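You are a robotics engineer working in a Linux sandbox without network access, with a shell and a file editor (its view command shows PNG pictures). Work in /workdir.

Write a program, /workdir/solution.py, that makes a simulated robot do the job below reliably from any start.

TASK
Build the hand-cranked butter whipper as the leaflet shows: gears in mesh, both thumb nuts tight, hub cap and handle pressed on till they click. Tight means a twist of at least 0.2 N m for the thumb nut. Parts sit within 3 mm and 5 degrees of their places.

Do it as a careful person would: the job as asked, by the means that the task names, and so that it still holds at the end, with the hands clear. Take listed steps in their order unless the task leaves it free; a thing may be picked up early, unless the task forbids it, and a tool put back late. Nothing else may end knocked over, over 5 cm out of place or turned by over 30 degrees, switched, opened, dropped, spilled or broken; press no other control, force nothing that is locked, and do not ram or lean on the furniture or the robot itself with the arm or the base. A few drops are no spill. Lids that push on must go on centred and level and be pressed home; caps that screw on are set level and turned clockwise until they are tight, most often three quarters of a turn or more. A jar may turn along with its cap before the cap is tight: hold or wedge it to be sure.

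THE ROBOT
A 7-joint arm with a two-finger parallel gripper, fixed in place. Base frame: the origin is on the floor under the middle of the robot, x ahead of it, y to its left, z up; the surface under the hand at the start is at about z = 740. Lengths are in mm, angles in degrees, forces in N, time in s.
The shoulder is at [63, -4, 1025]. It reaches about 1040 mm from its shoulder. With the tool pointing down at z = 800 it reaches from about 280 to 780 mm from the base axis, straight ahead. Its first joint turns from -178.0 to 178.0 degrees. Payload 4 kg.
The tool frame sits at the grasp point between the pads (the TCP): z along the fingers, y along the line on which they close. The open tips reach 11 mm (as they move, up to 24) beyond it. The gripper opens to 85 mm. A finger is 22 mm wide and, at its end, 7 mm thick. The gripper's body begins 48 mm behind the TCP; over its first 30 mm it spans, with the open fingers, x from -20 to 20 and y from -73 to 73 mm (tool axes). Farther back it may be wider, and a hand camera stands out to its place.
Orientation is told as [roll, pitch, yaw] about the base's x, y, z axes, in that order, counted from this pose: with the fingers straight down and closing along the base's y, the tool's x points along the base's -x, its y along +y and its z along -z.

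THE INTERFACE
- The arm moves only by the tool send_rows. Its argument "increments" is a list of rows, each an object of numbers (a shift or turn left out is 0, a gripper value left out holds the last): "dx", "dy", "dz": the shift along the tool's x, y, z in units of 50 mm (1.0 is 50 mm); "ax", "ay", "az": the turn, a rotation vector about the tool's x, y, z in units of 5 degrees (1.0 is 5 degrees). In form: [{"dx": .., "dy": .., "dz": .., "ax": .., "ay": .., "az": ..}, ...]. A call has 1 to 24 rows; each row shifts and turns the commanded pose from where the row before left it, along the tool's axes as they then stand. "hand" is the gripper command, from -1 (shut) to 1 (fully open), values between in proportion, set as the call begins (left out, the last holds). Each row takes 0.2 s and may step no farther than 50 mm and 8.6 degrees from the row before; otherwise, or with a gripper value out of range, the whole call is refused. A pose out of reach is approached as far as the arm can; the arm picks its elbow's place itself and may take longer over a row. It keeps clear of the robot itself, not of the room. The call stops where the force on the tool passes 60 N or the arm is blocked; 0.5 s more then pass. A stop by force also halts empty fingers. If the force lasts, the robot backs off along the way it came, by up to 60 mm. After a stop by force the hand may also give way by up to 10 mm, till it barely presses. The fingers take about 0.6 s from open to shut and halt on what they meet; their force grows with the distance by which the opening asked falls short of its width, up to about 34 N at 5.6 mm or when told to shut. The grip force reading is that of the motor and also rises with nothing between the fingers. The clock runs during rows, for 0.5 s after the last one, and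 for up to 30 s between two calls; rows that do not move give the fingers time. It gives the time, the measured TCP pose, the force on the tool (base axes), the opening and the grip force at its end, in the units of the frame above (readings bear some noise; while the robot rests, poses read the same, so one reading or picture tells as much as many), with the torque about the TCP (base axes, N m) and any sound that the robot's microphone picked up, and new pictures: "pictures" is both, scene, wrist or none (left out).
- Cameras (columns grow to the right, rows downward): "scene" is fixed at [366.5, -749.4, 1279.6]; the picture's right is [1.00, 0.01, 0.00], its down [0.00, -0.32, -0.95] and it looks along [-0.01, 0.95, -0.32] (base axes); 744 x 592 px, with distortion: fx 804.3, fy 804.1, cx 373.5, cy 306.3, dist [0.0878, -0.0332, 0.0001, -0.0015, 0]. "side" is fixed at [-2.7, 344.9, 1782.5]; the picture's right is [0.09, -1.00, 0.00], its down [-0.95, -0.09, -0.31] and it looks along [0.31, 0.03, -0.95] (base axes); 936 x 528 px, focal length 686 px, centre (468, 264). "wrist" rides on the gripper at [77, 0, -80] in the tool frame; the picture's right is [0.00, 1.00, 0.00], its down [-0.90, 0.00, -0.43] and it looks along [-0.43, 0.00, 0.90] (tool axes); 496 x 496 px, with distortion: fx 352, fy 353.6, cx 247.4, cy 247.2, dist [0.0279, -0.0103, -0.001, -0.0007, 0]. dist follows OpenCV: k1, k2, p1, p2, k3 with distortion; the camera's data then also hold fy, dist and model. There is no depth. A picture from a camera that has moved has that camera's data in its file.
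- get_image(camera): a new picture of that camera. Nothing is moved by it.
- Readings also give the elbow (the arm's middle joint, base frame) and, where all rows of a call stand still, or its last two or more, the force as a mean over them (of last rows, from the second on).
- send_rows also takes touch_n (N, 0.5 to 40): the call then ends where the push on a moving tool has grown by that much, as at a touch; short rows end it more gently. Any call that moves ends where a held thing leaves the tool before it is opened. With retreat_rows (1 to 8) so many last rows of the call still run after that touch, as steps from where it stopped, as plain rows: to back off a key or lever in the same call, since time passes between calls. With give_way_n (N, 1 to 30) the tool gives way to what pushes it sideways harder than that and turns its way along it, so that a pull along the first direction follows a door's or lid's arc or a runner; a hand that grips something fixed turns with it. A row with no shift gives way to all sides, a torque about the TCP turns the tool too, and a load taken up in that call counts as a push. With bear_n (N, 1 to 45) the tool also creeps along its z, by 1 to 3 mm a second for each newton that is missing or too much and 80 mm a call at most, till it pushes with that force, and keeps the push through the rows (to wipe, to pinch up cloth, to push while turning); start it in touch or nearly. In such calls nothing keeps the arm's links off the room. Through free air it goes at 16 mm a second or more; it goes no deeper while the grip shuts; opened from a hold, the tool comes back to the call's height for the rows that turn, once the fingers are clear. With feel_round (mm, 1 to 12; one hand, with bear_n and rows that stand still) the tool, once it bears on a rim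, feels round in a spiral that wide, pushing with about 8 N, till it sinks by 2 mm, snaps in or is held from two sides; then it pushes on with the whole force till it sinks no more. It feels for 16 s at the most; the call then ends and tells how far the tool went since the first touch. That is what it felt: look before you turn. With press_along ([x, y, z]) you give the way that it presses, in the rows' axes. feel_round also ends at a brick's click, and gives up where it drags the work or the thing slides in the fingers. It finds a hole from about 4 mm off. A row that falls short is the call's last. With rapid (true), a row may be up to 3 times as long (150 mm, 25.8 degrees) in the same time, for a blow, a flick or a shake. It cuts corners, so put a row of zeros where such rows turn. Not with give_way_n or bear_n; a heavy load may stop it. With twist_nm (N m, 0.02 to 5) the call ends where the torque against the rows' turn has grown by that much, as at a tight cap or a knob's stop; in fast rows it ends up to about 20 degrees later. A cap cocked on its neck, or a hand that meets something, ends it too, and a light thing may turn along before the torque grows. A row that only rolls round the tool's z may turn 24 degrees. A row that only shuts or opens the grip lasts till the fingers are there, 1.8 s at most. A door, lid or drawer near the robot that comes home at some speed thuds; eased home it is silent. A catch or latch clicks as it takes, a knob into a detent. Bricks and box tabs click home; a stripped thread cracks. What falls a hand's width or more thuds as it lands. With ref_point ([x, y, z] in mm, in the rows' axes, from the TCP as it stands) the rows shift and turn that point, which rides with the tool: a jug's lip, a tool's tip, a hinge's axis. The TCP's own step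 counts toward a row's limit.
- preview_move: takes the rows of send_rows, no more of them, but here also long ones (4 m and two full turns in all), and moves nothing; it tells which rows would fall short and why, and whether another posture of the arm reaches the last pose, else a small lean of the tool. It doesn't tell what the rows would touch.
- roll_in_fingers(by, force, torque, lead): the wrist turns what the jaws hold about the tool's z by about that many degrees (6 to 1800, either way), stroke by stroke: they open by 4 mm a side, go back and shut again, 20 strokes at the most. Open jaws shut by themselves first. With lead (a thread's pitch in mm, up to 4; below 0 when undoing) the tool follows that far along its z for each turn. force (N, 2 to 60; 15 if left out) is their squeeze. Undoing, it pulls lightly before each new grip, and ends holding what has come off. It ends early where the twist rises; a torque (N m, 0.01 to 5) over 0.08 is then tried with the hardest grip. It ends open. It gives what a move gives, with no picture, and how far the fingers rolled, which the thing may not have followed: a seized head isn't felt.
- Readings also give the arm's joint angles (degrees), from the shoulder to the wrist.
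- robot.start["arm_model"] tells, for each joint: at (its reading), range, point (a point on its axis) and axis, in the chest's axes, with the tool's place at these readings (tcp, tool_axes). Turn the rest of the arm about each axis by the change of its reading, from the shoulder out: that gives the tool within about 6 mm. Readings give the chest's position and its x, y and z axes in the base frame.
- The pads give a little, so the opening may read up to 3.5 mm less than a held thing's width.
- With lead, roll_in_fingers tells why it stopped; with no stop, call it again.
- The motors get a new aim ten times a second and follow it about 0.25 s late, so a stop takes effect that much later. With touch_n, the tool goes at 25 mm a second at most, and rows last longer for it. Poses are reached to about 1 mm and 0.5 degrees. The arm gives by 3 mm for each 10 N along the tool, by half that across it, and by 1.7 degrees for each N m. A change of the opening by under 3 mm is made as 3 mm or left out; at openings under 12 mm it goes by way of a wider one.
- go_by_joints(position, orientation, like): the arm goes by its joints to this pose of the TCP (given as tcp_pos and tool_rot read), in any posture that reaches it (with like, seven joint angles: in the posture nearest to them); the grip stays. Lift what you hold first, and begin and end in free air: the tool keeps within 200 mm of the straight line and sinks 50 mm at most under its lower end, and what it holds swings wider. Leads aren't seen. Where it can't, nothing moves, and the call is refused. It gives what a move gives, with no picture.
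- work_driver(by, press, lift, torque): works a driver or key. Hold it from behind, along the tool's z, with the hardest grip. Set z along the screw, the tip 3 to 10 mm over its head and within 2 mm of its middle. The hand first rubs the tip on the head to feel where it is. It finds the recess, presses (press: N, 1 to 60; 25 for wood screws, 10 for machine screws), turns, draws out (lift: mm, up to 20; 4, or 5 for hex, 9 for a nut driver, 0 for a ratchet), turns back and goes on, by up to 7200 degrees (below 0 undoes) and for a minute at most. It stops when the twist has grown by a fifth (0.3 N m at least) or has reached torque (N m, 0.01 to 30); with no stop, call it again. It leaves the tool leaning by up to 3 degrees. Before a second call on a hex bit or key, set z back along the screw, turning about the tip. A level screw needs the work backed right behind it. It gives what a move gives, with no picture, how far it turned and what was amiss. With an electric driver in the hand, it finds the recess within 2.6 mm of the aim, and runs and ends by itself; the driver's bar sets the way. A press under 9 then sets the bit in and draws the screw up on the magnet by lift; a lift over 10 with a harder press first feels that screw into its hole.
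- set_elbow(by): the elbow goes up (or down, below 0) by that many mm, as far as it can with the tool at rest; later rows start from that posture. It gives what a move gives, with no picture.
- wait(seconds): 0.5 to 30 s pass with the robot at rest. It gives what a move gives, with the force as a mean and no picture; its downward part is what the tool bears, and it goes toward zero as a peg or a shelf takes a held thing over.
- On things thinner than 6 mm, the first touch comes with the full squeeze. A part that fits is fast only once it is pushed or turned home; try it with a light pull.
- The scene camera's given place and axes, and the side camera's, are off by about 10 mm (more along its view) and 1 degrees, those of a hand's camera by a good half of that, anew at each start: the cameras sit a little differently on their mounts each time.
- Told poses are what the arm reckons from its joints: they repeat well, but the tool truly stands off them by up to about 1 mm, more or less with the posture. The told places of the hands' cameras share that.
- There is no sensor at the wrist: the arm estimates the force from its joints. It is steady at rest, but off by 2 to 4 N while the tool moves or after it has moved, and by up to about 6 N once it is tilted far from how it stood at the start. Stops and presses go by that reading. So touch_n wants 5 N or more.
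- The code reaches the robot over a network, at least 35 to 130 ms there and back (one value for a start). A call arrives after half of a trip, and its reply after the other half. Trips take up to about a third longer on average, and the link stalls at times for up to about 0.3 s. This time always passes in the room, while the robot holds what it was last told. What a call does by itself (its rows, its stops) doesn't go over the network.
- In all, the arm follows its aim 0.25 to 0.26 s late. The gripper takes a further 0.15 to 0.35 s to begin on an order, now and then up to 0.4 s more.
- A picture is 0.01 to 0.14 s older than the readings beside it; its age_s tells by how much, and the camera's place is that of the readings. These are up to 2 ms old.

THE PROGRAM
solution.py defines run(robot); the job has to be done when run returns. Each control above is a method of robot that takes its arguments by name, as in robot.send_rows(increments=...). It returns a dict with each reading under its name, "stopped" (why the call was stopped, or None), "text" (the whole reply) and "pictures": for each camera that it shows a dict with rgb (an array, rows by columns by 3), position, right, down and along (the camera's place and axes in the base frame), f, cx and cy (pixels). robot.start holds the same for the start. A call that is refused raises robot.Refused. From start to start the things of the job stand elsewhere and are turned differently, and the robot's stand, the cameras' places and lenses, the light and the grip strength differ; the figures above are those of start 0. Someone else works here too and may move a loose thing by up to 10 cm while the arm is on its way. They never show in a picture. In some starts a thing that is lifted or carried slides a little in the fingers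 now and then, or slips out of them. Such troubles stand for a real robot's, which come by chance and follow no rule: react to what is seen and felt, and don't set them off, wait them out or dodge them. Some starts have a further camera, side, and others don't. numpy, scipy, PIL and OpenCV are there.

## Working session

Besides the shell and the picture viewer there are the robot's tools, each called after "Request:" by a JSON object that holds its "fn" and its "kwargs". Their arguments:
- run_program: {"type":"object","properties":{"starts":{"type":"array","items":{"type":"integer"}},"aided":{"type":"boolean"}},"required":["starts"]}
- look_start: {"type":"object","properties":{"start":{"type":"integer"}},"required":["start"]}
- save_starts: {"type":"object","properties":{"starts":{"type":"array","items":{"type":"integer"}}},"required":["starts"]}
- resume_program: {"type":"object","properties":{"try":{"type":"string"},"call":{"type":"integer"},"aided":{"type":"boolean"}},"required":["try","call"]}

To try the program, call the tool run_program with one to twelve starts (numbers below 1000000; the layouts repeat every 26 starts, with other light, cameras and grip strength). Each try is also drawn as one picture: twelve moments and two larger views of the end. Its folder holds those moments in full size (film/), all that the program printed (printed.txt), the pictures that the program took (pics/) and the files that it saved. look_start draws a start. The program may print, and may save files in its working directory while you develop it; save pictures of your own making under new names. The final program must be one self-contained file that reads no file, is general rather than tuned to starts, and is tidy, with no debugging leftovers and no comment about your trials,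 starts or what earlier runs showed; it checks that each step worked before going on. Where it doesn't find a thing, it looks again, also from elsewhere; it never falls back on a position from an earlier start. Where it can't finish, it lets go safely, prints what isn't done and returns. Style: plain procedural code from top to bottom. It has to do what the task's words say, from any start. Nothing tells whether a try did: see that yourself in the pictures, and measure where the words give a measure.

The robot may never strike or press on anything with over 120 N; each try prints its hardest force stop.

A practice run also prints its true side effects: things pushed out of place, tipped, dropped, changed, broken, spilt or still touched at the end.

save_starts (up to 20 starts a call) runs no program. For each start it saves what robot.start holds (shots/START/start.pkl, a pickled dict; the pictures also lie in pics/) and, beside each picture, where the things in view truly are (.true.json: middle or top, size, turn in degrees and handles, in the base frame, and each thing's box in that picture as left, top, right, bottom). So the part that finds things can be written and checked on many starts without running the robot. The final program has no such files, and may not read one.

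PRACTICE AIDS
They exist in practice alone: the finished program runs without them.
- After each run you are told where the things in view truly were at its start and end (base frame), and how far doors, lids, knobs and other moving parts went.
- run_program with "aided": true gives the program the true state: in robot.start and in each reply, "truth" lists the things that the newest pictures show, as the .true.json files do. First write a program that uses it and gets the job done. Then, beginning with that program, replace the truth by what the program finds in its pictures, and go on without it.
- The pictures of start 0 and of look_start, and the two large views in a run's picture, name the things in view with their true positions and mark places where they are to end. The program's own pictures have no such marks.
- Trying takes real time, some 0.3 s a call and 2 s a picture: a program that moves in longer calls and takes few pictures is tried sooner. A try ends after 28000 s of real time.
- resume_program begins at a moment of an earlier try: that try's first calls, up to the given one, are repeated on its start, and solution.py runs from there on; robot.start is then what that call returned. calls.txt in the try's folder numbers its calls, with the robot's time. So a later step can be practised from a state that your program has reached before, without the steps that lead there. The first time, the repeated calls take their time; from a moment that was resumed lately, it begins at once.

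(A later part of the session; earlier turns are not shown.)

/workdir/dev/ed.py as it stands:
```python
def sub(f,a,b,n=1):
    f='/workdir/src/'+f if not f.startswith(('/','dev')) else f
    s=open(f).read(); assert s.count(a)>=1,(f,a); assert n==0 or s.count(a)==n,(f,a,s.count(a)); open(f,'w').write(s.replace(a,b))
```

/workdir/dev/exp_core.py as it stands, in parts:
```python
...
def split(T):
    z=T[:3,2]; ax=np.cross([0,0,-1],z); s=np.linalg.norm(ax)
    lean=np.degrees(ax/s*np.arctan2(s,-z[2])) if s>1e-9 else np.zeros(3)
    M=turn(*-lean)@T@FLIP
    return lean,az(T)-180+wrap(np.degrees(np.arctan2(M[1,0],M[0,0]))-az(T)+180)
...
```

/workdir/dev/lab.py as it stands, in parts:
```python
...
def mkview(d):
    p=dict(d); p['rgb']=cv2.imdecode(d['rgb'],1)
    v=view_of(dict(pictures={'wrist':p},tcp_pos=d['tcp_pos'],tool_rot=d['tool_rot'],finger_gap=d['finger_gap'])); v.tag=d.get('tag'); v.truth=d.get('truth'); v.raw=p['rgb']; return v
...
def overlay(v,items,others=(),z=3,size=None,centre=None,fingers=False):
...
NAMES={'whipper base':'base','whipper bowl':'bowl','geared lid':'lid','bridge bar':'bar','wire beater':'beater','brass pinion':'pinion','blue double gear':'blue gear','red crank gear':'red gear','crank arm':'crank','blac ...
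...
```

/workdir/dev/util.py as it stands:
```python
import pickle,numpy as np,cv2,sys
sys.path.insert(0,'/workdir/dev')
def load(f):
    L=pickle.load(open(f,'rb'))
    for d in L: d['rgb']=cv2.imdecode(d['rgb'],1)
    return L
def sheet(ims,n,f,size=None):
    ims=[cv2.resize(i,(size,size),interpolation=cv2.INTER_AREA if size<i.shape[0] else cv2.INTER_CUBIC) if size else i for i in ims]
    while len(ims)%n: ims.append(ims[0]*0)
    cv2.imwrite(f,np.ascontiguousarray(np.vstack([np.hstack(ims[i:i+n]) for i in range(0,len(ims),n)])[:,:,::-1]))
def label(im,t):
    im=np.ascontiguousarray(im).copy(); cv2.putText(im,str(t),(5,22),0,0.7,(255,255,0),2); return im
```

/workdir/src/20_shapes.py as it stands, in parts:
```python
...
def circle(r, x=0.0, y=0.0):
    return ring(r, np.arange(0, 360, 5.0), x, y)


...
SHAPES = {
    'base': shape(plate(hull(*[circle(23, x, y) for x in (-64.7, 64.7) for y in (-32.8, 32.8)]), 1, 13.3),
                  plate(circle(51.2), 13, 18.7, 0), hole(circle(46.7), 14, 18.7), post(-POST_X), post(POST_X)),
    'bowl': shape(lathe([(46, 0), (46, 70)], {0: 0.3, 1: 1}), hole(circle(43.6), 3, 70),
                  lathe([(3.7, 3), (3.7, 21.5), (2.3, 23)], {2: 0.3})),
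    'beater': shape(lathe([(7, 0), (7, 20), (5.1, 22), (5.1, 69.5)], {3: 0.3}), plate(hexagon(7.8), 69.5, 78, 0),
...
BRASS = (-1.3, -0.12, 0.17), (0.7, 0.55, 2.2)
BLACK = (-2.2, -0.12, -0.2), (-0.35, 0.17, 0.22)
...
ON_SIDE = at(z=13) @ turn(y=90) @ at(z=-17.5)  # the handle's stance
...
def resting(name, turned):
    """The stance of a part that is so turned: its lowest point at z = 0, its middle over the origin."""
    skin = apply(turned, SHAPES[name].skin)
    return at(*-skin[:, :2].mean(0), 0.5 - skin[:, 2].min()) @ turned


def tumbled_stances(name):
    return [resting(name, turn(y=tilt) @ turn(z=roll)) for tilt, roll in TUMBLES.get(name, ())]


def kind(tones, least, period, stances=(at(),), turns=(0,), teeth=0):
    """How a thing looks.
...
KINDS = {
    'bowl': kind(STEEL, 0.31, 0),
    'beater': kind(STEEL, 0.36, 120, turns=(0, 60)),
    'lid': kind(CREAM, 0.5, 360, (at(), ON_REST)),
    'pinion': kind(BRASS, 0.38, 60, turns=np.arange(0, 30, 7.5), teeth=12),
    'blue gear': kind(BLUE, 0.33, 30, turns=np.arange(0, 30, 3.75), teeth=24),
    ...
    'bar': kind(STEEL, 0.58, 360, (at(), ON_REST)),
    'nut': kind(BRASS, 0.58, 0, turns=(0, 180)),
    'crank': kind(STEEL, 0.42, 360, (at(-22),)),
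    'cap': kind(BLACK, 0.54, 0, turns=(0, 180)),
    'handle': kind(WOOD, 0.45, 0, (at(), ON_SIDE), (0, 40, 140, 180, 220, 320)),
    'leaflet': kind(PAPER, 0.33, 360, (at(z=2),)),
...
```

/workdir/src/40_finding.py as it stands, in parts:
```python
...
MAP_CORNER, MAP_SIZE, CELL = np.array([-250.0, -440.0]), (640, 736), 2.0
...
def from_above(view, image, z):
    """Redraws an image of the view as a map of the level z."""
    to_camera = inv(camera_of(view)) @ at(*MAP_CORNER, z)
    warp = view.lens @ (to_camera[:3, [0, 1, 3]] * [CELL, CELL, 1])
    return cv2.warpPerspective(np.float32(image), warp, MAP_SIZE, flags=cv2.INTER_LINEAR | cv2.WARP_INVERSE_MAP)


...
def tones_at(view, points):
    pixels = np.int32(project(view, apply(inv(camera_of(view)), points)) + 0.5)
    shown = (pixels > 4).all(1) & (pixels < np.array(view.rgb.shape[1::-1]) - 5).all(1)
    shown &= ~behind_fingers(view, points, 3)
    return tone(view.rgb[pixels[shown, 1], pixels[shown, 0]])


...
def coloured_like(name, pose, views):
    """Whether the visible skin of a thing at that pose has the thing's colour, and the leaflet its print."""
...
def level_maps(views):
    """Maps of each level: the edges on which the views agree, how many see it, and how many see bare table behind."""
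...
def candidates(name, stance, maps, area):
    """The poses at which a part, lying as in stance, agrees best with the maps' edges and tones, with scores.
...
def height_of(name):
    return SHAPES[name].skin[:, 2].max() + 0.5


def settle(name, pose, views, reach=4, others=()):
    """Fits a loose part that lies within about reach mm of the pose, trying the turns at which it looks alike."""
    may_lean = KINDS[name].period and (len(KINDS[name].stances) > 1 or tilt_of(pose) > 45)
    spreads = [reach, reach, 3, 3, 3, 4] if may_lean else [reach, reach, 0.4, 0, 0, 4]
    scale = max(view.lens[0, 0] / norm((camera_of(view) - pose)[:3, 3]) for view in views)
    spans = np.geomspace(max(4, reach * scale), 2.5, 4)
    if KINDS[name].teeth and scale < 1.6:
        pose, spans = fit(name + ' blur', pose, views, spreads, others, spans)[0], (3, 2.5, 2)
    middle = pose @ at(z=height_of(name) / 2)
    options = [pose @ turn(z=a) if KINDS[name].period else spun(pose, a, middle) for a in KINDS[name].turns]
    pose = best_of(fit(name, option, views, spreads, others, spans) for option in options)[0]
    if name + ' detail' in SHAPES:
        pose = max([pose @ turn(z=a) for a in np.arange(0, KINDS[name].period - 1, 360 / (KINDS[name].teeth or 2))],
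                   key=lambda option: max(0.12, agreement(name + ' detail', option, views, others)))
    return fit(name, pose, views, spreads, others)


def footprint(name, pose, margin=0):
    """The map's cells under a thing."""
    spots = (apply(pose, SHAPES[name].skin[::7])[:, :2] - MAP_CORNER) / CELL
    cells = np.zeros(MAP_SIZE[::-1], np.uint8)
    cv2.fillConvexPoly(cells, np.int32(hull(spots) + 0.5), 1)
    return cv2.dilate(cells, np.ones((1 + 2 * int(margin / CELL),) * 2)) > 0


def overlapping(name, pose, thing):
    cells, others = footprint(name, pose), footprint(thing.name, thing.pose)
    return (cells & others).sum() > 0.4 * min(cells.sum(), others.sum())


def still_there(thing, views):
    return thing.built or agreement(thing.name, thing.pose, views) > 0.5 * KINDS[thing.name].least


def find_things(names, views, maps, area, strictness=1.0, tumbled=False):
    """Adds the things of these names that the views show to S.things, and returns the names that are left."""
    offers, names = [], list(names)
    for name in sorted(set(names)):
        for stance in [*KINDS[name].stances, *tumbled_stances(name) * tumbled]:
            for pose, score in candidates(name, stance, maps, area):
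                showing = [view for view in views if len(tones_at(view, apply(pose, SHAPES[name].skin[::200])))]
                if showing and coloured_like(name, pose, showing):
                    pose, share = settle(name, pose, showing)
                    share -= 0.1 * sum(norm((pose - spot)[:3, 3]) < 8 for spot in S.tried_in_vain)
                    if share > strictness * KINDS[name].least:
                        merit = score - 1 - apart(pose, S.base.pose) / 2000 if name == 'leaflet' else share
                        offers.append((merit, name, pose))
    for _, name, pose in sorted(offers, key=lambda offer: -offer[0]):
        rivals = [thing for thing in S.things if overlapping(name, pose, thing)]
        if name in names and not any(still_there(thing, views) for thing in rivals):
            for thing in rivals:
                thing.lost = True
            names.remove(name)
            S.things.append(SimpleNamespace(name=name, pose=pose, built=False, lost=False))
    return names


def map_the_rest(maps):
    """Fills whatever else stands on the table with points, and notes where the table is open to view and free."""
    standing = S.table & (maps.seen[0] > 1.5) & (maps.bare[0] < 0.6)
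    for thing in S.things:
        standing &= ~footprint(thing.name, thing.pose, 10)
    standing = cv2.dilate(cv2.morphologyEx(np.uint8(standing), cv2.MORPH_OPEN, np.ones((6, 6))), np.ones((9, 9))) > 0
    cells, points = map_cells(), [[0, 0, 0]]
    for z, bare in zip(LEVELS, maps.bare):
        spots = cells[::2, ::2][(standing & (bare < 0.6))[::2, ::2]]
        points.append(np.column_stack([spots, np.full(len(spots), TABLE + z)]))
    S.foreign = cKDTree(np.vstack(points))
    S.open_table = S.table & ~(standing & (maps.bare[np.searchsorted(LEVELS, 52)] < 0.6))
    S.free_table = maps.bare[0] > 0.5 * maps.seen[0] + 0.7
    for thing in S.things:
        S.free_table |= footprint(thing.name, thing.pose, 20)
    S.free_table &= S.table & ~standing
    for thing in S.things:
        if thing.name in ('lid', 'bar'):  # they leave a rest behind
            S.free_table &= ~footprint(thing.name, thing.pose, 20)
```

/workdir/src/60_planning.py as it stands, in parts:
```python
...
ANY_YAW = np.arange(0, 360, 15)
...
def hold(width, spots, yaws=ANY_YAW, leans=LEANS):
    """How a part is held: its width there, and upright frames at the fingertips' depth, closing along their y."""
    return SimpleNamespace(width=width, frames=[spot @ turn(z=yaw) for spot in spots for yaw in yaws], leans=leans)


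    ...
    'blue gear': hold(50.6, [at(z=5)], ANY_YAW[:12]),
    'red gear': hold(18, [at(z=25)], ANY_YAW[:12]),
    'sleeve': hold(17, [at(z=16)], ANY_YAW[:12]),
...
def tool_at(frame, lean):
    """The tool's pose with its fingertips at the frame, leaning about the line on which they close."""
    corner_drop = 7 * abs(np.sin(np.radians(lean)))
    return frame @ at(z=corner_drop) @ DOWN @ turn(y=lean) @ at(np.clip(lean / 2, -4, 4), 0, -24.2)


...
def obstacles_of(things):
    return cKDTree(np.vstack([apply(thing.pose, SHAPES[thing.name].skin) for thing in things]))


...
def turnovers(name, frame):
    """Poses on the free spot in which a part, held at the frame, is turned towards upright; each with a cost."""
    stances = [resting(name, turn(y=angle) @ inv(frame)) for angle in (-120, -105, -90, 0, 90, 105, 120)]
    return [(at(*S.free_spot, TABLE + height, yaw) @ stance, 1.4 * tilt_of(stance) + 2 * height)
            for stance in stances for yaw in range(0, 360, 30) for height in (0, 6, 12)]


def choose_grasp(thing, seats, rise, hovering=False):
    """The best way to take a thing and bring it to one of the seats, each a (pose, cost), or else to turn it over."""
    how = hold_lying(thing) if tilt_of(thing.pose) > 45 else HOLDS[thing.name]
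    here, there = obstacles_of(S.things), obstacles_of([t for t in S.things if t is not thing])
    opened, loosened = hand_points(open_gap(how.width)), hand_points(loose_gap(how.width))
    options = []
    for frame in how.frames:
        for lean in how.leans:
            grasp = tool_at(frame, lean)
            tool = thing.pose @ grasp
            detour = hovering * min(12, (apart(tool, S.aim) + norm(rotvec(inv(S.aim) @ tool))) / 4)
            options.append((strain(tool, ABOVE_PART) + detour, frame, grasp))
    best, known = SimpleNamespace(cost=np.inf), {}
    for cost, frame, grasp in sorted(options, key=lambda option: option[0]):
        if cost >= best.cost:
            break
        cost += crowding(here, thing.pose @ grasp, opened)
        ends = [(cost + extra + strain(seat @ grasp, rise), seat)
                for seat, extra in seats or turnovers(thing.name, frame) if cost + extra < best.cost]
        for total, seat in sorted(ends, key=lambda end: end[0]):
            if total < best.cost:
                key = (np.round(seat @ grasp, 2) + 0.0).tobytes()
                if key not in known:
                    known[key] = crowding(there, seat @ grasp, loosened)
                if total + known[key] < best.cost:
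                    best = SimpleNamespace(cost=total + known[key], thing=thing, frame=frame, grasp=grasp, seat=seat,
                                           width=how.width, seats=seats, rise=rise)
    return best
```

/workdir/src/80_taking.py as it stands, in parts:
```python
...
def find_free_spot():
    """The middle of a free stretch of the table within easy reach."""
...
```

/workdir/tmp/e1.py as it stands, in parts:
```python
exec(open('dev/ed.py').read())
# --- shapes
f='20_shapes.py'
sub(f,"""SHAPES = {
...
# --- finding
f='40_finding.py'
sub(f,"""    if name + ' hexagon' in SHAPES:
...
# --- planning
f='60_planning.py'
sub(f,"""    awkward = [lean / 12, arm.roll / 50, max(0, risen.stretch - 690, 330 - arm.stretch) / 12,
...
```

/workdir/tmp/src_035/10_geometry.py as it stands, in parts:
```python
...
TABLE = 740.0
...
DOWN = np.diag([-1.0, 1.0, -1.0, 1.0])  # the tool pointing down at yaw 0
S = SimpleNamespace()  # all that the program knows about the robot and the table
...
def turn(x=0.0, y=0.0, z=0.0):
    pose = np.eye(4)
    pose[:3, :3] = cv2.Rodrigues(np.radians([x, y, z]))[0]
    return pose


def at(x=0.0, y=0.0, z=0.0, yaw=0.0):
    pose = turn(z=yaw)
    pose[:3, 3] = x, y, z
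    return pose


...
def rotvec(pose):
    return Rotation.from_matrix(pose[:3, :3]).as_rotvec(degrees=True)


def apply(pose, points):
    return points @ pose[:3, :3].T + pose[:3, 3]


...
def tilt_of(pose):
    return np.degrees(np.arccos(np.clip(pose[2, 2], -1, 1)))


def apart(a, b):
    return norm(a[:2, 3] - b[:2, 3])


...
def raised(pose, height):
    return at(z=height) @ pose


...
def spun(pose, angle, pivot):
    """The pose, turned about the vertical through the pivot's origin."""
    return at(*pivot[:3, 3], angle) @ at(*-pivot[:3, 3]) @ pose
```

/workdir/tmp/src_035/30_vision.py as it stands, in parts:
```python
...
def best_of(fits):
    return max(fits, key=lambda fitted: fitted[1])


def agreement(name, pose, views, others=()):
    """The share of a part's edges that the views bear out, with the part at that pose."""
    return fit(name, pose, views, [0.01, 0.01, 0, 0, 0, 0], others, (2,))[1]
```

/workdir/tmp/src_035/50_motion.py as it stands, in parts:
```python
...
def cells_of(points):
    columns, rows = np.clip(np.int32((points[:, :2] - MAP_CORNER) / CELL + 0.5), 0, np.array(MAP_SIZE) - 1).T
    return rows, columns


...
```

View /workdir/tmp/a.jpg

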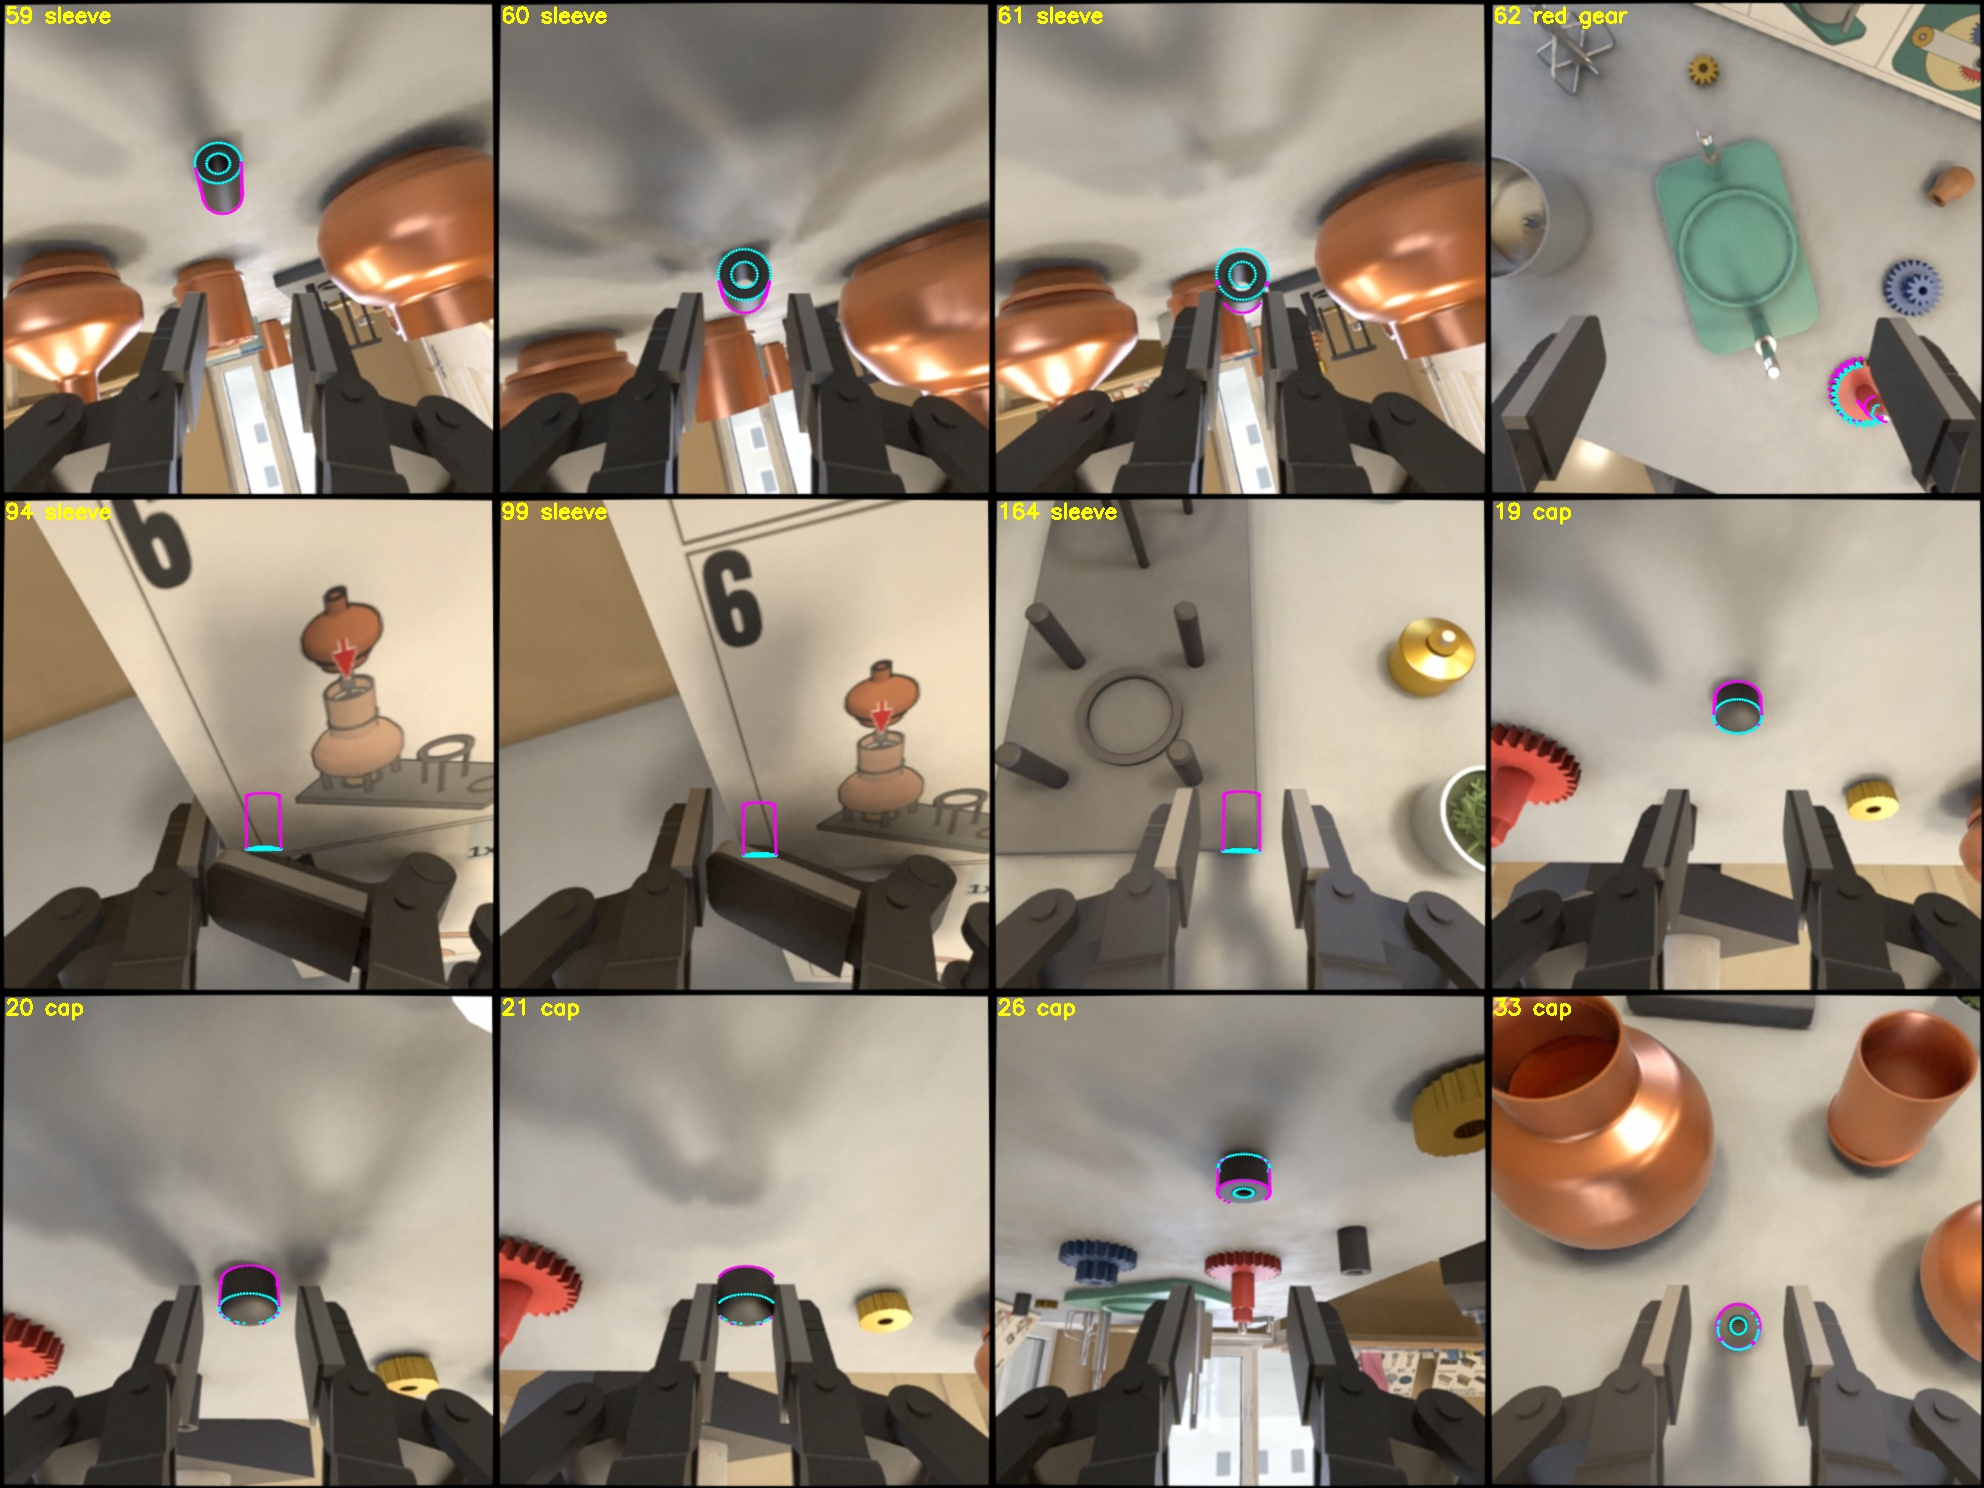

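```bash
cd /workdir && python - <<'E'
exec(open('dev/ed.py').read())
# shapes
sub('20_shapes.py',"""    'nut': kind(BRASS, 0.58, 0, turns=(0, 180)),""","""    'nut': kind(BRASS, 0.58, 0),""")
sub('20_shapes.py',"""    'cap': kind(BLACK, 0.54, 0, turns=(0, 180)),""","""    'cap': kind(BLACK, 0.54, 0),""")
sub('20_shapes.py',"""(at(), ON_SIDE), (0, 40, 140, 180, 220, 320)),""","""(at(), ON_SIDE)),""")
# finding
sub('40_finding.py',"""    middle = pose @ at(z=height_of(name) / 2)
    options = [pose @ turn(z=a) if KINDS[name].period else spun(pose, a, middle) for a in KINDS[name].turns]
""","""    options = [pose @ turn(z=a) for a in KINDS[name].turns]
    if not KINDS[name].period and abs(pose[2, 2]) < 0.7:
        options = [spun(pose, a, pose @ at(z=height_of(name) / 2)) for a in (0, 40, 140, 180, 220, 320)]
""")
s=open('src/40_finding.py').read()
a=s.index("def find_things("); b=s.index("    for _, name, pose in sorted(offers")
s=s[:a]+'''def sightings(name, stances, views, maps, area):
    """The poses at which the views may show a thing, each with its score in the maps and its share of edges."""
    found = []
    for stance in stances:
        for pose, score in candidates(name, stance, maps, area):
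            showing = [view for view in views if len(tones_at(view, apply(pose, SHAPES[name].skin[::200])))]
            if showing and coloured_like(name, pose, showing):
                pose, share = settle(name, pose, showing)
                share -= 0.1 * sum(norm((pose - spot)[:3, 3]) < 8 for spot in S.tried_in_vain)
                found.append((pose, score, share))
    return found


def rests_on_free_table(name, pose):
    return S.free_table[footprint(name, pose)].mean() > 0.8 and apply(pose, SHAPES[name].skin)[:, 2].min() > TABLE - 5


def find_things(names, views, maps, area, strictness=1.0, tumbled=False):
    """Adds the things of these names that the views show to S.things, and returns the names that are left."""
    offers, names = [], list(names)
    for name in sorted(set(names)):
        least = strictness * KINDS[name].least
        for pose, score, share in sightings(name, KINDS[name].stances, views, maps, area):
            if share > least:
                merit = score - 1 - apart(pose, S.base.pose) / 2000 if name == 'leaflet' else share
                offers.append((merit, name, pose))
        if tumbled:
            offers += [(share - 0.05, name, pose)
                       for pose, _, share in sightings(name, tumbled_stances(name), views, maps, S.free_table)
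                       if share > least and rests_on_free_table(name, pose)]
'''+s[b:]
s=s.replace("""    S.free_table = maps.bare[0] > 0.5 * maps.seen[0] + 0.7
""","""    edges = np.max([norm(level, axis=2) for level in maps.edges[:8]], axis=0)
    S.free_table = (maps.bare[0] > 0.5 * maps.seen[0] + 0.7) & (cv2.dilate(edges, np.ones((5, 5))) < 0.4)
""")
open('src/40_finding.py','w').write(s)
sub('60_planning.py',"""    'red gear': hold(18, [at(z=25)], ANY_YAW[:12]),""","""    'red gear': hold(58.6, [at(z=5)], ANY_YAW[:12]),""")
sub('60_planning.py',"""    corner_drop = 7 * abs(np.sin(np.radians(lean)))
    return frame @ at(z=corner_drop) @ DOWN""","""    corner_drop = 7 * abs(np.sin(np.radians(lean)))
    deeper = np.sign(lean) * 5 * (abs(lean) > 40)  # or only the pads' corners would hold
    return frame @ at(-deeper, 0, corner_drop) @ DOWN""")
sub('60_planning.py',"""    stances = [resting(name, turn(y=angle) @ inv(frame)) for angle in (-120, -105, -90, 0, 90, 105, 120)]
    return [(at(*S.free_spot, TABLE + height, yaw) @ stance, 1.4 * tilt_of(stance) + 2 * height)
            for stance in stances for yaw in range(0, 360, 30) for height in (0, 6, 12)]
""","""    skin, options = SHAPES[name].skin, []
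    tipping = np.degrees(np.arctan2(skin[:, 1].max(), skin[:, 2].mean()))
    for angle in (-120, -105, -90, 0, 90, 105, 120):
        stance = resting(name, turn(y=angle) @ inv(frame))
        cost = tilt_of(stance) if tilt_of(stance) < tipping - 8 else 150 + 3 * abs(tilt_of(stance) - 90)
        options += [(at(*S.free_spot, TABLE + height, yaw) @ stance, cost + 2 * height)
                    for yaw in range(0, 360, 30) for height in (0, 6, 12)]
    return options
""")
sub('60_planning.py',"""    here, there = obstacles_of(S.things), obstacles_of([t for t in S.things if t is not thing])
""","""    overhangs = [SimpleNamespace(name=thing.name, pose=raised(thing.pose, -depth)) for depth in (8, 16, 24)]
    here, there = obstacles_of(S.things + overhangs), obstacles_of([t for t in S.things if t is not thing])
""")
E
cat > tmp/t5.py <<'E'
exec(open('/workdir/dev/lab.py').read())
ims=[]
def getv(L,k):
    v=mkview(L[k]); v.tool=L[k]['tool']; return v
for r in sys.argv[1:]:
    L=pickle.load(open(f'runs/{r}/shots.pkl','rb'))
    F=sorted(glob.glob(f'runs/{r}/state_*.pkl'),key=lambda f:int(f.split('_')[-1][:-4]))
    st=pickle.load(open(F[0],'rb'))[1]; vars(S).update(st)
    if r.startswith('040'): S.things=[SimpleNamespace(name=n,pose=p,built=b,lost=False) for n,p,b in L[19]['things']]; S.base=S.things[0]
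    V=[getv(L,k) for k in range(14)]; maps=level_maps(V); old=S.free_table.copy(); a=find_free_spot(); map_the_rest(maps); b=find_free_spot()
    pickle.dump(S.free_table,open(f'tmp/free_{r}.pkl','wb'))
    im=sum(from_above(v,v.rgb*v.clear[...,None],TABLE) for v in V)/np.maximum(maps.seen[0],.01)[...,None]; im=np.ascontiguousarray(im.clip(0,255).astype(np.uint8))
    im[old&~S.free_table]=im[old&~S.free_table]*0.6+[100,0,0]; im[S.free_table]=im[S.free_table]*0.7+[0,70,0]
    for p,c in ((a,(255,0,0)),(b,(0,0,255))): cv2.circle(im,tuple(np.int32((p-MAP_CORNER)/2).tolist()),8,c,2)
    ims.append(label(im[::-1].copy(),r))
while len(ims)%3: ims.append(ims[0]*0)
cv2.imwrite('tmp/a.jpg',np.vstack([np.hstack(ims[i:i+3]) for i in range(0,len(ims),3)])[:,:,::-1])
E
python tmp/t5.py 040_start160 040_start161 040_start162 040_start163 035_start133 035_start146
```

```text
(no output)
```

View /workdir/tmp/a.jpg

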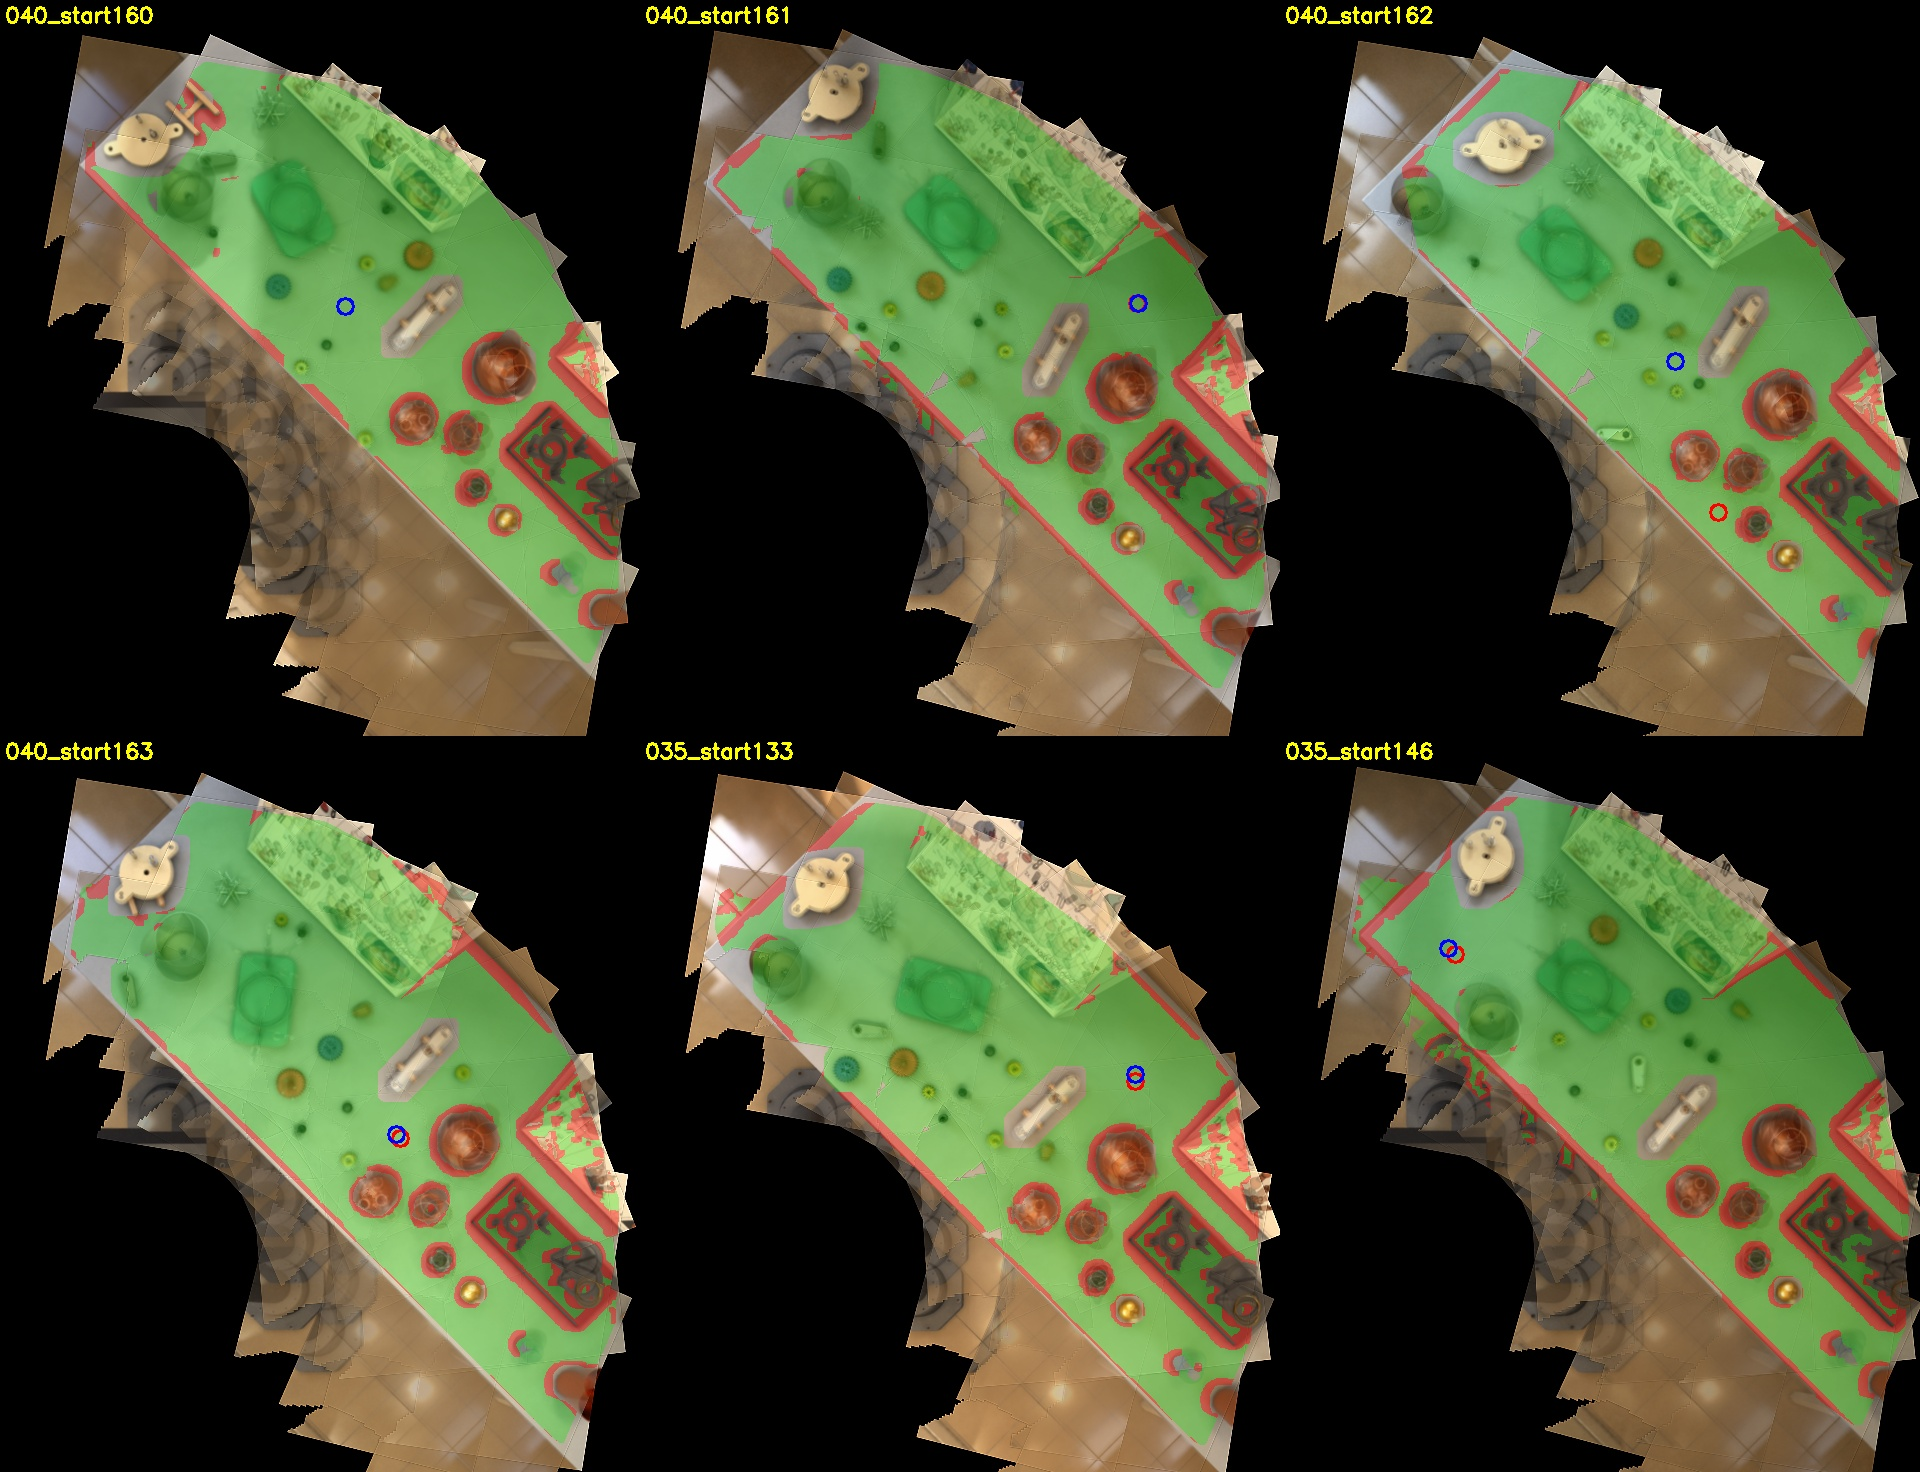

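```bash
cd /workdir && python - <<'E'
exec(open('dev/ed.py').read())
s=open('src/40_finding.py').read()
a=s.index("    edges = np.max([norm(level")
s=s[:a]+'''    edges = np.max([norm(level, axis=2) for level in maps.edges[:8]], axis=0)
    free = (maps.bare[0] > 0.5 * maps.seen[0] + 0.7) & (cv2.dilate(edges, np.ones((5, 5))) < 0.4)
    for thing in S.things:
        free |= footprint(thing.name, thing.pose, 20)
    for thing in S.things:
        if thing.name in ('lid', 'bar', 'leaflet'):  # the lid and the bar leave a rest behind
            free &= ~footprint(thing.name, thing.pose, 10)
    S.free_table = cv2.morphologyEx(np.uint8(free & S.table & ~standing), cv2.MORPH_OPEN, np.ones((19, 19))) > 0
'''
s=s.replace("""    return thing.built or agreement(thing.name, thing.pose, views) > 0.5 * KINDS[thing.name].least
""","""    fixed = thing.built or thing.name == 'leaflet'
    return fixed or agreement(thing.name, thing.pose, views) > 0.5 * KINDS[thing.name].least
""")
open('src/40_finding.py','w').write(s)
E
cat > tmp/t6.py <<'E'
exec(open('/workdir/dev/lab.py').read())
INV={v:k for k,v in NAMES.items()}
def getv(L,k):
    v=mkview(L[k]); v.tool=L[k]['tool']; return v
last=None
for job in sys.argv[1:]:
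    r,name,k0,*n=job.split(':'); k0=int(k0); n=int(n[0]) if n else 3
    if r!=last:
        last=r; L=pickle.load(open(f'runs/{r}/shots.pkl','rb'))
        vars(S).update(pickle.load(open(sorted(glob.glob(f'runs/{r}/state_*.pkl'),key=lambda f:int(f.split('_')[-1][:-4]))[0],'rb'))[1])
        S.things=[SimpleNamespace(name=a,pose=p,built=b,lost=False) for a,p,b in L[19]['things']]; S.base=S.things[0]
        map_the_rest(level_maps([getv(L,k) for k in range(14)]))
    S.things=[SimpleNamespace(name=a,pose=p,built=b,lost=False) for a,p,b in L[k0]['things']]; S.base=S.things[0]; S.tried_in_vain=[]
    V=[getv(L,k) for k in range(k0,k0+n)]; maps=level_maps(V); t0=time.time()
    T={(tuple(t['centre']),t.get('tilt',0)) for v in V for t in v.truth if t['name']==INV[name]}
    rows=[(s,p,'U') for p,_,s in sightings(name,KINDS[name].stances,V,maps,S.open_table)]
    rows+=[(s,p,'T') for p,_,s in sightings(name,tumbled_stances(name),V,maps,S.free_table) if rests_on_free_table(name,p)]
    txt=''; nf=0; nt=0
    for s,p,kd in sorted(rows,key=lambda a:-a[0]):
        c=apply(p,SHAPES[name].skin).mean(0)
        true=any(norm(c[:2]-t[0][:2])<20 for t in T)
        if true and nt<3: txt+=f' TRUE {s:.2f} t{tilt_of(p):.0f}'; nt+=1
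        if not true and nf<2 and not any(overlapping(name,p,t) for t in S.things): txt+=f' false{kd} {s:.2f} {c[:2].round()}'; nf+=1
    left=find_things([name],V,maps,S.open_table,1.0,True)
    print(job,'true',[t[1] for t in T],'least',KINDS[name].least,txt,'=>',None if left else (S.things[-1].pose[:2,3].round(),round(tilt_of(S.things[-1].pose))),[t.name for t in S.things if t.lost],f'{(time.time()-t0)/2:.0f}s',flush=True)
E
(python tmp/t6.py 040_start162:nut:23 040_start162:nut:23:17 040_start162:crank:90 "040_start162:red gear:116" 040_start163:pinion:201 040_start163:sleeve:56 040_start163:sleeve:63:17 040_start163:cap:23 040_start163:cap:37 038_start152:crank:73 038_start155:bowl:23 > tmp/o0.txt 2>&1 &); python tmp/t6.py 040_start160:lid:23 040_start160:lid:30 040_start160:nut:67 040_start161:beater:23 "040_start161:blue gear:70" "040_start161:blue gear:63" 040_start161:cap:118 040_start161:cap:125:17 038_start153:lid:33 038_start157:beater:28 038_start154:nut:82 038_start154:nut:101; sleep 8; cat tmp/o0.txt; grep -n "DROP\|found" runs/038_start155/log.txt | cut -c1-200
```

```text
040_start160:lid:23 true [152] least 0.5  TRUE 0.79 t152 TRUE 0.59 t161 TRUE 0.38 t16 => (array([451., 415.]), 152) [] 6s
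040_start160:lid:30 true [0] least 0.5  TRUE 0.90 t0 TRUE 0.90 t0 => (array([480., 244.]), 0) [] 6s
040_start160:nut:67 true [0, 90] least 0.58  TRUE 0.73 t90 TRUE 0.36 t0 TRUE 0.35 t180 falseU 0.29 [775. 241.] falseU 0.28 [561. 198.] => (array([436., 425.]), 90) [] 5s
040_start161:beater:23 true [114] least 0.36  TRUE 0.71 t116 TRUE 0.56 t115 TRUE 0.33 t0 falseU 0.18 [612. 116.] falseU 0.18 [670. 127.] => (array([756., 469.]), 116) [] 6s
040_start161:blue gear:70 true [] least 0.33  falseT 0.70 [744. 425.] falseT 0.69 [744. 425.] => (array([744., 425.]), 179) [] 16s
040_start161:blue gear:63 true [90] least 0.33  TRUE 0.83 t91 TRUE 0.35 t93 TRUE 0.32 t90 => (array([184., 483.]), 91) [] 14s
040_start161:cap:118 true [90] least 0.54  TRUE 0.78 t90 TRUE 0.57 t0 falseT 0.56 [418. 397.] TRUE 0.51 t180 falseU 0.39 [638. 133.] => (array([586.,  52.]), 90) [] 3s
040_start161:cap:125:17 true [180] least 0.54  falseU 0.37 [970. 163.] => None [] 4s
038_start153:lid:33 true [152] least 0.5  => None [] 5s
038_start157:beater:28 true [114] least 0.36  TRUE 0.68 t115 TRUE 0.58 t116 falseT 0.35 [199. 655.] => (array([199., 650.]), 115) [] 6s
038_start154:nut:82 true [180, 0] least 0.58  TRUE 0.82 t0 TRUE 0.76 t0 TRUE 0.67 t180 falseU 0.41 [336. 425.] falseU 0.33 [736. 102.] => (array([624., 428.]), 0) [] 3s
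038_start154:nut:101 true [0, 180] least 0.58  TRUE 0.75 t0 TRUE 0.65 t180 falseU 0.41 [338. 424.] TRUE 0.34 t90 falseU 0.32 [327. 417.] => (array([594., 441.]), 0) [] 4s
040_start162:nut:23 true [90, 0] least 0.58  TRUE 0.47 t0 TRUE 0.45 t90 TRUE 0.44 t90 falseT 0.26 [552. 232.] falseU 0.25 [553. 234.] => None [] 5s
040_start162:nut:23:17 true [90, 0] least 0.58  TRUE 0.84 t0 TRUE 0.56 t180 TRUE 0.44 t0 falseT 0.19 [551. 351.] falseU 0.16 [720. 612.] => None [] 8s
040_start162:crank:90 true [90] least 0.42  falseT 0.37 [379. 678.] falseT 0.23 [234. 513.] => None [] 20s
040_start162:red gear:116 true [121] least 0.33  TRUE 0.59 t121 TRUE 0.23 t0 TRUE 0.20 t119 falseU 0.18 [446. 234.] falseT 0.17 [444. 239.] => (array([444., 234.]), 121) [] 8s
040_start163:pinion:201 true [90] least 0.38  TRUE 0.72 t89 falseU 0.31 [692. -70.] TRUE 0.28 t0 falseU 0.28 [701. -86.] => (array([553., 225.]), 89) [] 2s
040_start163:sleeve:56 true [0, 90] least 0.57  TRUE 0.86 t0 TRUE 0.83 t90 TRUE 0.48 t90 falseU 0.25 [636. -42.] falseU 0.21 [345. 516.] => (array([547., 232.]), 90) [] 2s
040_start163:sleeve:63:17 true [90, 0] least 0.57  TRUE 0.87 t0 falseU 0.43 [933. 126.] TRUE 0.36 t90 falseU 0.28 [ 86. 703.] => None [] 4s
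040_start163:cap:23 true [180] least 0.54  TRUE 0.87 t180 TRUE 0.84 t0 TRUE 0.50 t90 falseU 0.32 [696.  65.] falseU 0.32 [775. 136.] => (array([451., 256.]), 0) [] 4s
040_start163:cap:37 true [90] least 0.54  TRUE 0.68 t90 TRUE 0.57 t0 TRUE 0.49 t180 falseU 0.32 [696.  64.] falseU 0.31 [819.  92.] => (array([438., 291.]), 90) [] 4s
038_start152:crank:73 true [90] least 0.42  falseT 0.27 [308. 541.] falseU 0.24 [404. 295.] => None [] 19s
038_start155:bowl:23 true [0] least 0.31  TRUE 0.43 t0 falseU 0.23 [156. 375.] falseU 0.15 [ 75. 454.] => (array([294., 665.]), 0) ['beater'] 0s
9:28 DROP bowl 11/27 from [150.3  62.5  94. ] tilt 0.38 shot 22 truth [(array([178.,  40.,  50.]), 23)]
```

```bash
cd /workdir && cat > tmp/t7.py <<'E'
exec(open('/workdir/dev/lab.py').read())
INV={v:k for k,v in NAMES.items()}
def getv(L,k):
    v=mkview(L[k]); v.tool=L[k]['tool']; return v
ims=[]
for job in sys.argv[1:]:
    r,name,k0=job.split(':'); k0=int(k0); L=pickle.load(open(f'runs/{r}/shots.pkl','rb'))
    vars(S).update(pickle.load(open(sorted(glob.glob(f'runs/{r}/state_*.pkl'),key=lambda f:int(f.split('_')[-1][:-4]))[0],'rb'))[1])
    S.things=[SimpleNamespace(name=a,pose=p,built=b,lost=False) for a,p,b in L[19]['things']]; S.base=S.things[0]
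    map_the_rest(level_maps([getv(L,k) for k in range(14)]))
    V=[getv(L,k) for k in range(k0,k0+3)]; maps=level_maps(V)
    t=[t for v in V for t in v.truth if t['name']==INV[name] and t.get('tilt',0)>45][0]; c=t['centre']
    best=best_of(settle(name,at(c[0],c[1],TABLE,y)@st,V) for st in tumbled_stances(name)[:3] for y in range(0,360,15))
    p=best[0]; print(job,t,'best',best[1],tilt_of(p),'free',S.free_table[footprint(name,p)].mean(),'colour',coloured_like(name,p,V))
    area=np.zeros_like(S.free_table); area[cells_of(np.array([c]))]=1; area=cv2.dilate(np.uint8(area),np.ones((15,15)))>0
    for st in tumbled_stances(name):
        a=candidates(name,st,maps,area)[0]; A=candidates(name,st,maps,S.free_table)
        print('  local',round(a[1],2),a[0][:2,3].round(),'dyaw',norm(rotvec(inv(a[0])@p)).round(),'global',[round(s,2) for _,s in A],[q[:2,3].round().tolist() for q,_ in A[:4]])
    for v in V: ims.append(overlay(v,[(name,p)],z=3 if name=='lid' else 5,size=500))
cv2.imwrite('tmp/a.jpg',np.vstack([np.hstack(ims[i:i+3]) for i in range(0,len(ims),3)])[:,:,::-1])
E
python tmp/t7.py 040_start162:nut:23 040_start162:crank:90 038_start152:crank:73 038_start153:lid:33
```

```text
040_start162:nut:23 {'name': 'thumb nut', 'centre': [625.0, 8.0, 753.0], 'size': [27.0, 27.0, 13.0], 'yaw': -30.0, 'tilt': 90, 'foot_top_z': [736.0, 770.0]} best 0.7625930294862237 90.0 free 1.0 colour True
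  local 0.7 [623.   7.] dyaw 95.0 global [0.82, 0.7, 0.7, 0.67, 0.66, 0.61, 0.57, 0.54, 0.54, 0.54] [[534.0, 375.0], [543.0, 247.0], [623.0, 7.0], [547.0, 349.0]]
  local 0.82 [624.   8.] dyaw 109.0 global [0.91, 0.82, 0.78, 0.67, 0.62, 0.61, 0.6, 0.53, 0.5, 0.46] [[542.0, 246.0], [624.0, 8.0], [542.0, 372.0], [442.0, 162.0]]
040_start162:crank:90 {'name': 'crank arm', 'centre': [467.0, 302.0, 752.0], 'size': [71.0, 28.0, 26.0], 'yaw': 54.0, 'tilt': 90, 'foot_top_z': [734.0, 769.0]} best 0.47811281266180217 88.81181054288172 free 1.0 colour True
  local 0.33 [445. 298.] dyaw 2.0 global [0.6, 0.57, 0.56, 0.55, 0.53, 0.53, 0.53, 0.52, 0.52, 0.52] [[382.0, 697.0], [411.0, 660.0], [362.0, 680.0], [399.0, 672.0]]
  local 0.36 [469. 282.] dyaw 179.0 global [0.59, 0.56, 0.55, 0.55, 0.53, 0.52, 0.52, 0.51, 0.51, 0.5] [[390.0, 657.0], [380.0, 691.0], [347.0, 661.0], [375.0, 636.0]]
  local 0.37 [455. 280.] dyaw 75.0 global [0.68, 0.64, 0.61, 0.59, 0.59, 0.58, 0.58, 0.56, 0.56, 0.56] [[412.0, 657.0], [767.0, 100.0], [426.0, 643.0], [397.0, 670.0]]
  local 0.38 [481. 319.] dyaw 170.0 global [0.68, 0.63, 0.63, 0.58, 0.58, 0.56, 0.56, 0.56, 0.56, 0.54] [[375.0, 699.0], [388.0, 684.0], [798.0, 131.0], [612.0, -48.0]]
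038_start152:crank:73 {'name': 'crank arm', 'centre': [408.0, 494.0, 752.0], 'size': [71.0, 28.0, 26.0], 'yaw': 63.0, 'tilt': 90, 'foot_top_z': [734.0, 769.0]} best 0.30899704527805744 156.8535960641968 free 1.0 colour True
  local 0.41 [386. 481.] dyaw 177.0 global [0.5, 0.5, 0.5, 0.48, 0.48, 0.47, 0.47, 0.47, 0.46, 0.46] [[522.0, 607.0], [321.0, 520.0], [510.0, 621.0], [828.0, 95.0]]
  local 0.35 [403. 469.] dyaw 170.0 global [0.49, 0.49, 0.48, 0.48, 0.47, 0.47, 0.46, 0.46, 0.46, 0.45] [[480.0, 649.0], [296.0, 546.0], [550.0, 584.0], [493.0, 636.0]]
  local 0.39 [428. 513.] dyaw 2.0 global [0.61, 0.6, 0.6, 0.59, 0.59, 0.58, 0.58, 0.57, 0.57, 0.56] [[580.0, 55.0], [566.0, 69.0], [656.0, -21.0], [594.0, 41.0]]
  local 0.36 [390. 476.] dyaw 175.0 global [0.61, 0.61, 0.6, 0.59, 0.58, 0.58, 0.58, 0.57, 0.57, 0.56] [[621.0, 13.0], [695.0, -61.0], [599.0, 35.0], [635.0, -1.0]]
038_start153:lid:33 {'name': 'geared lid', 'centre': [248.0, 591.0, 752.0], 'size': [162.0, 104.0, 40.0], 'yaw': 7.0, 'tilt': 152, 'foot_top_z': [692.0, 812.0]} best 0.8366876089967473 152.34835535436807 free 1.0 colour False
  local 0.54 [241. 599.] dyaw 180.0 global [0.54, 0.32, 0.2, 0.2] [[241.0, 599.0], [365.0, 451.0], [594.0, 544.0], [522.0, 628.0]]
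  local 0.36 [241. 597.] dyaw 178.0 global [0.36, 0.3, 0.22, 0.19] [[241.0, 597.0], [365.0, 450.0], [517.0, 612.0], [593.0, 542.0]]
  local 0.32 [242. 598.] dyaw 13.0 global [0.32, 0.29, 0.2, 0.2] [[242.0, 598.0], [365.0, 457.0], [587.0, 543.0], [514.0, 604.0]]
```

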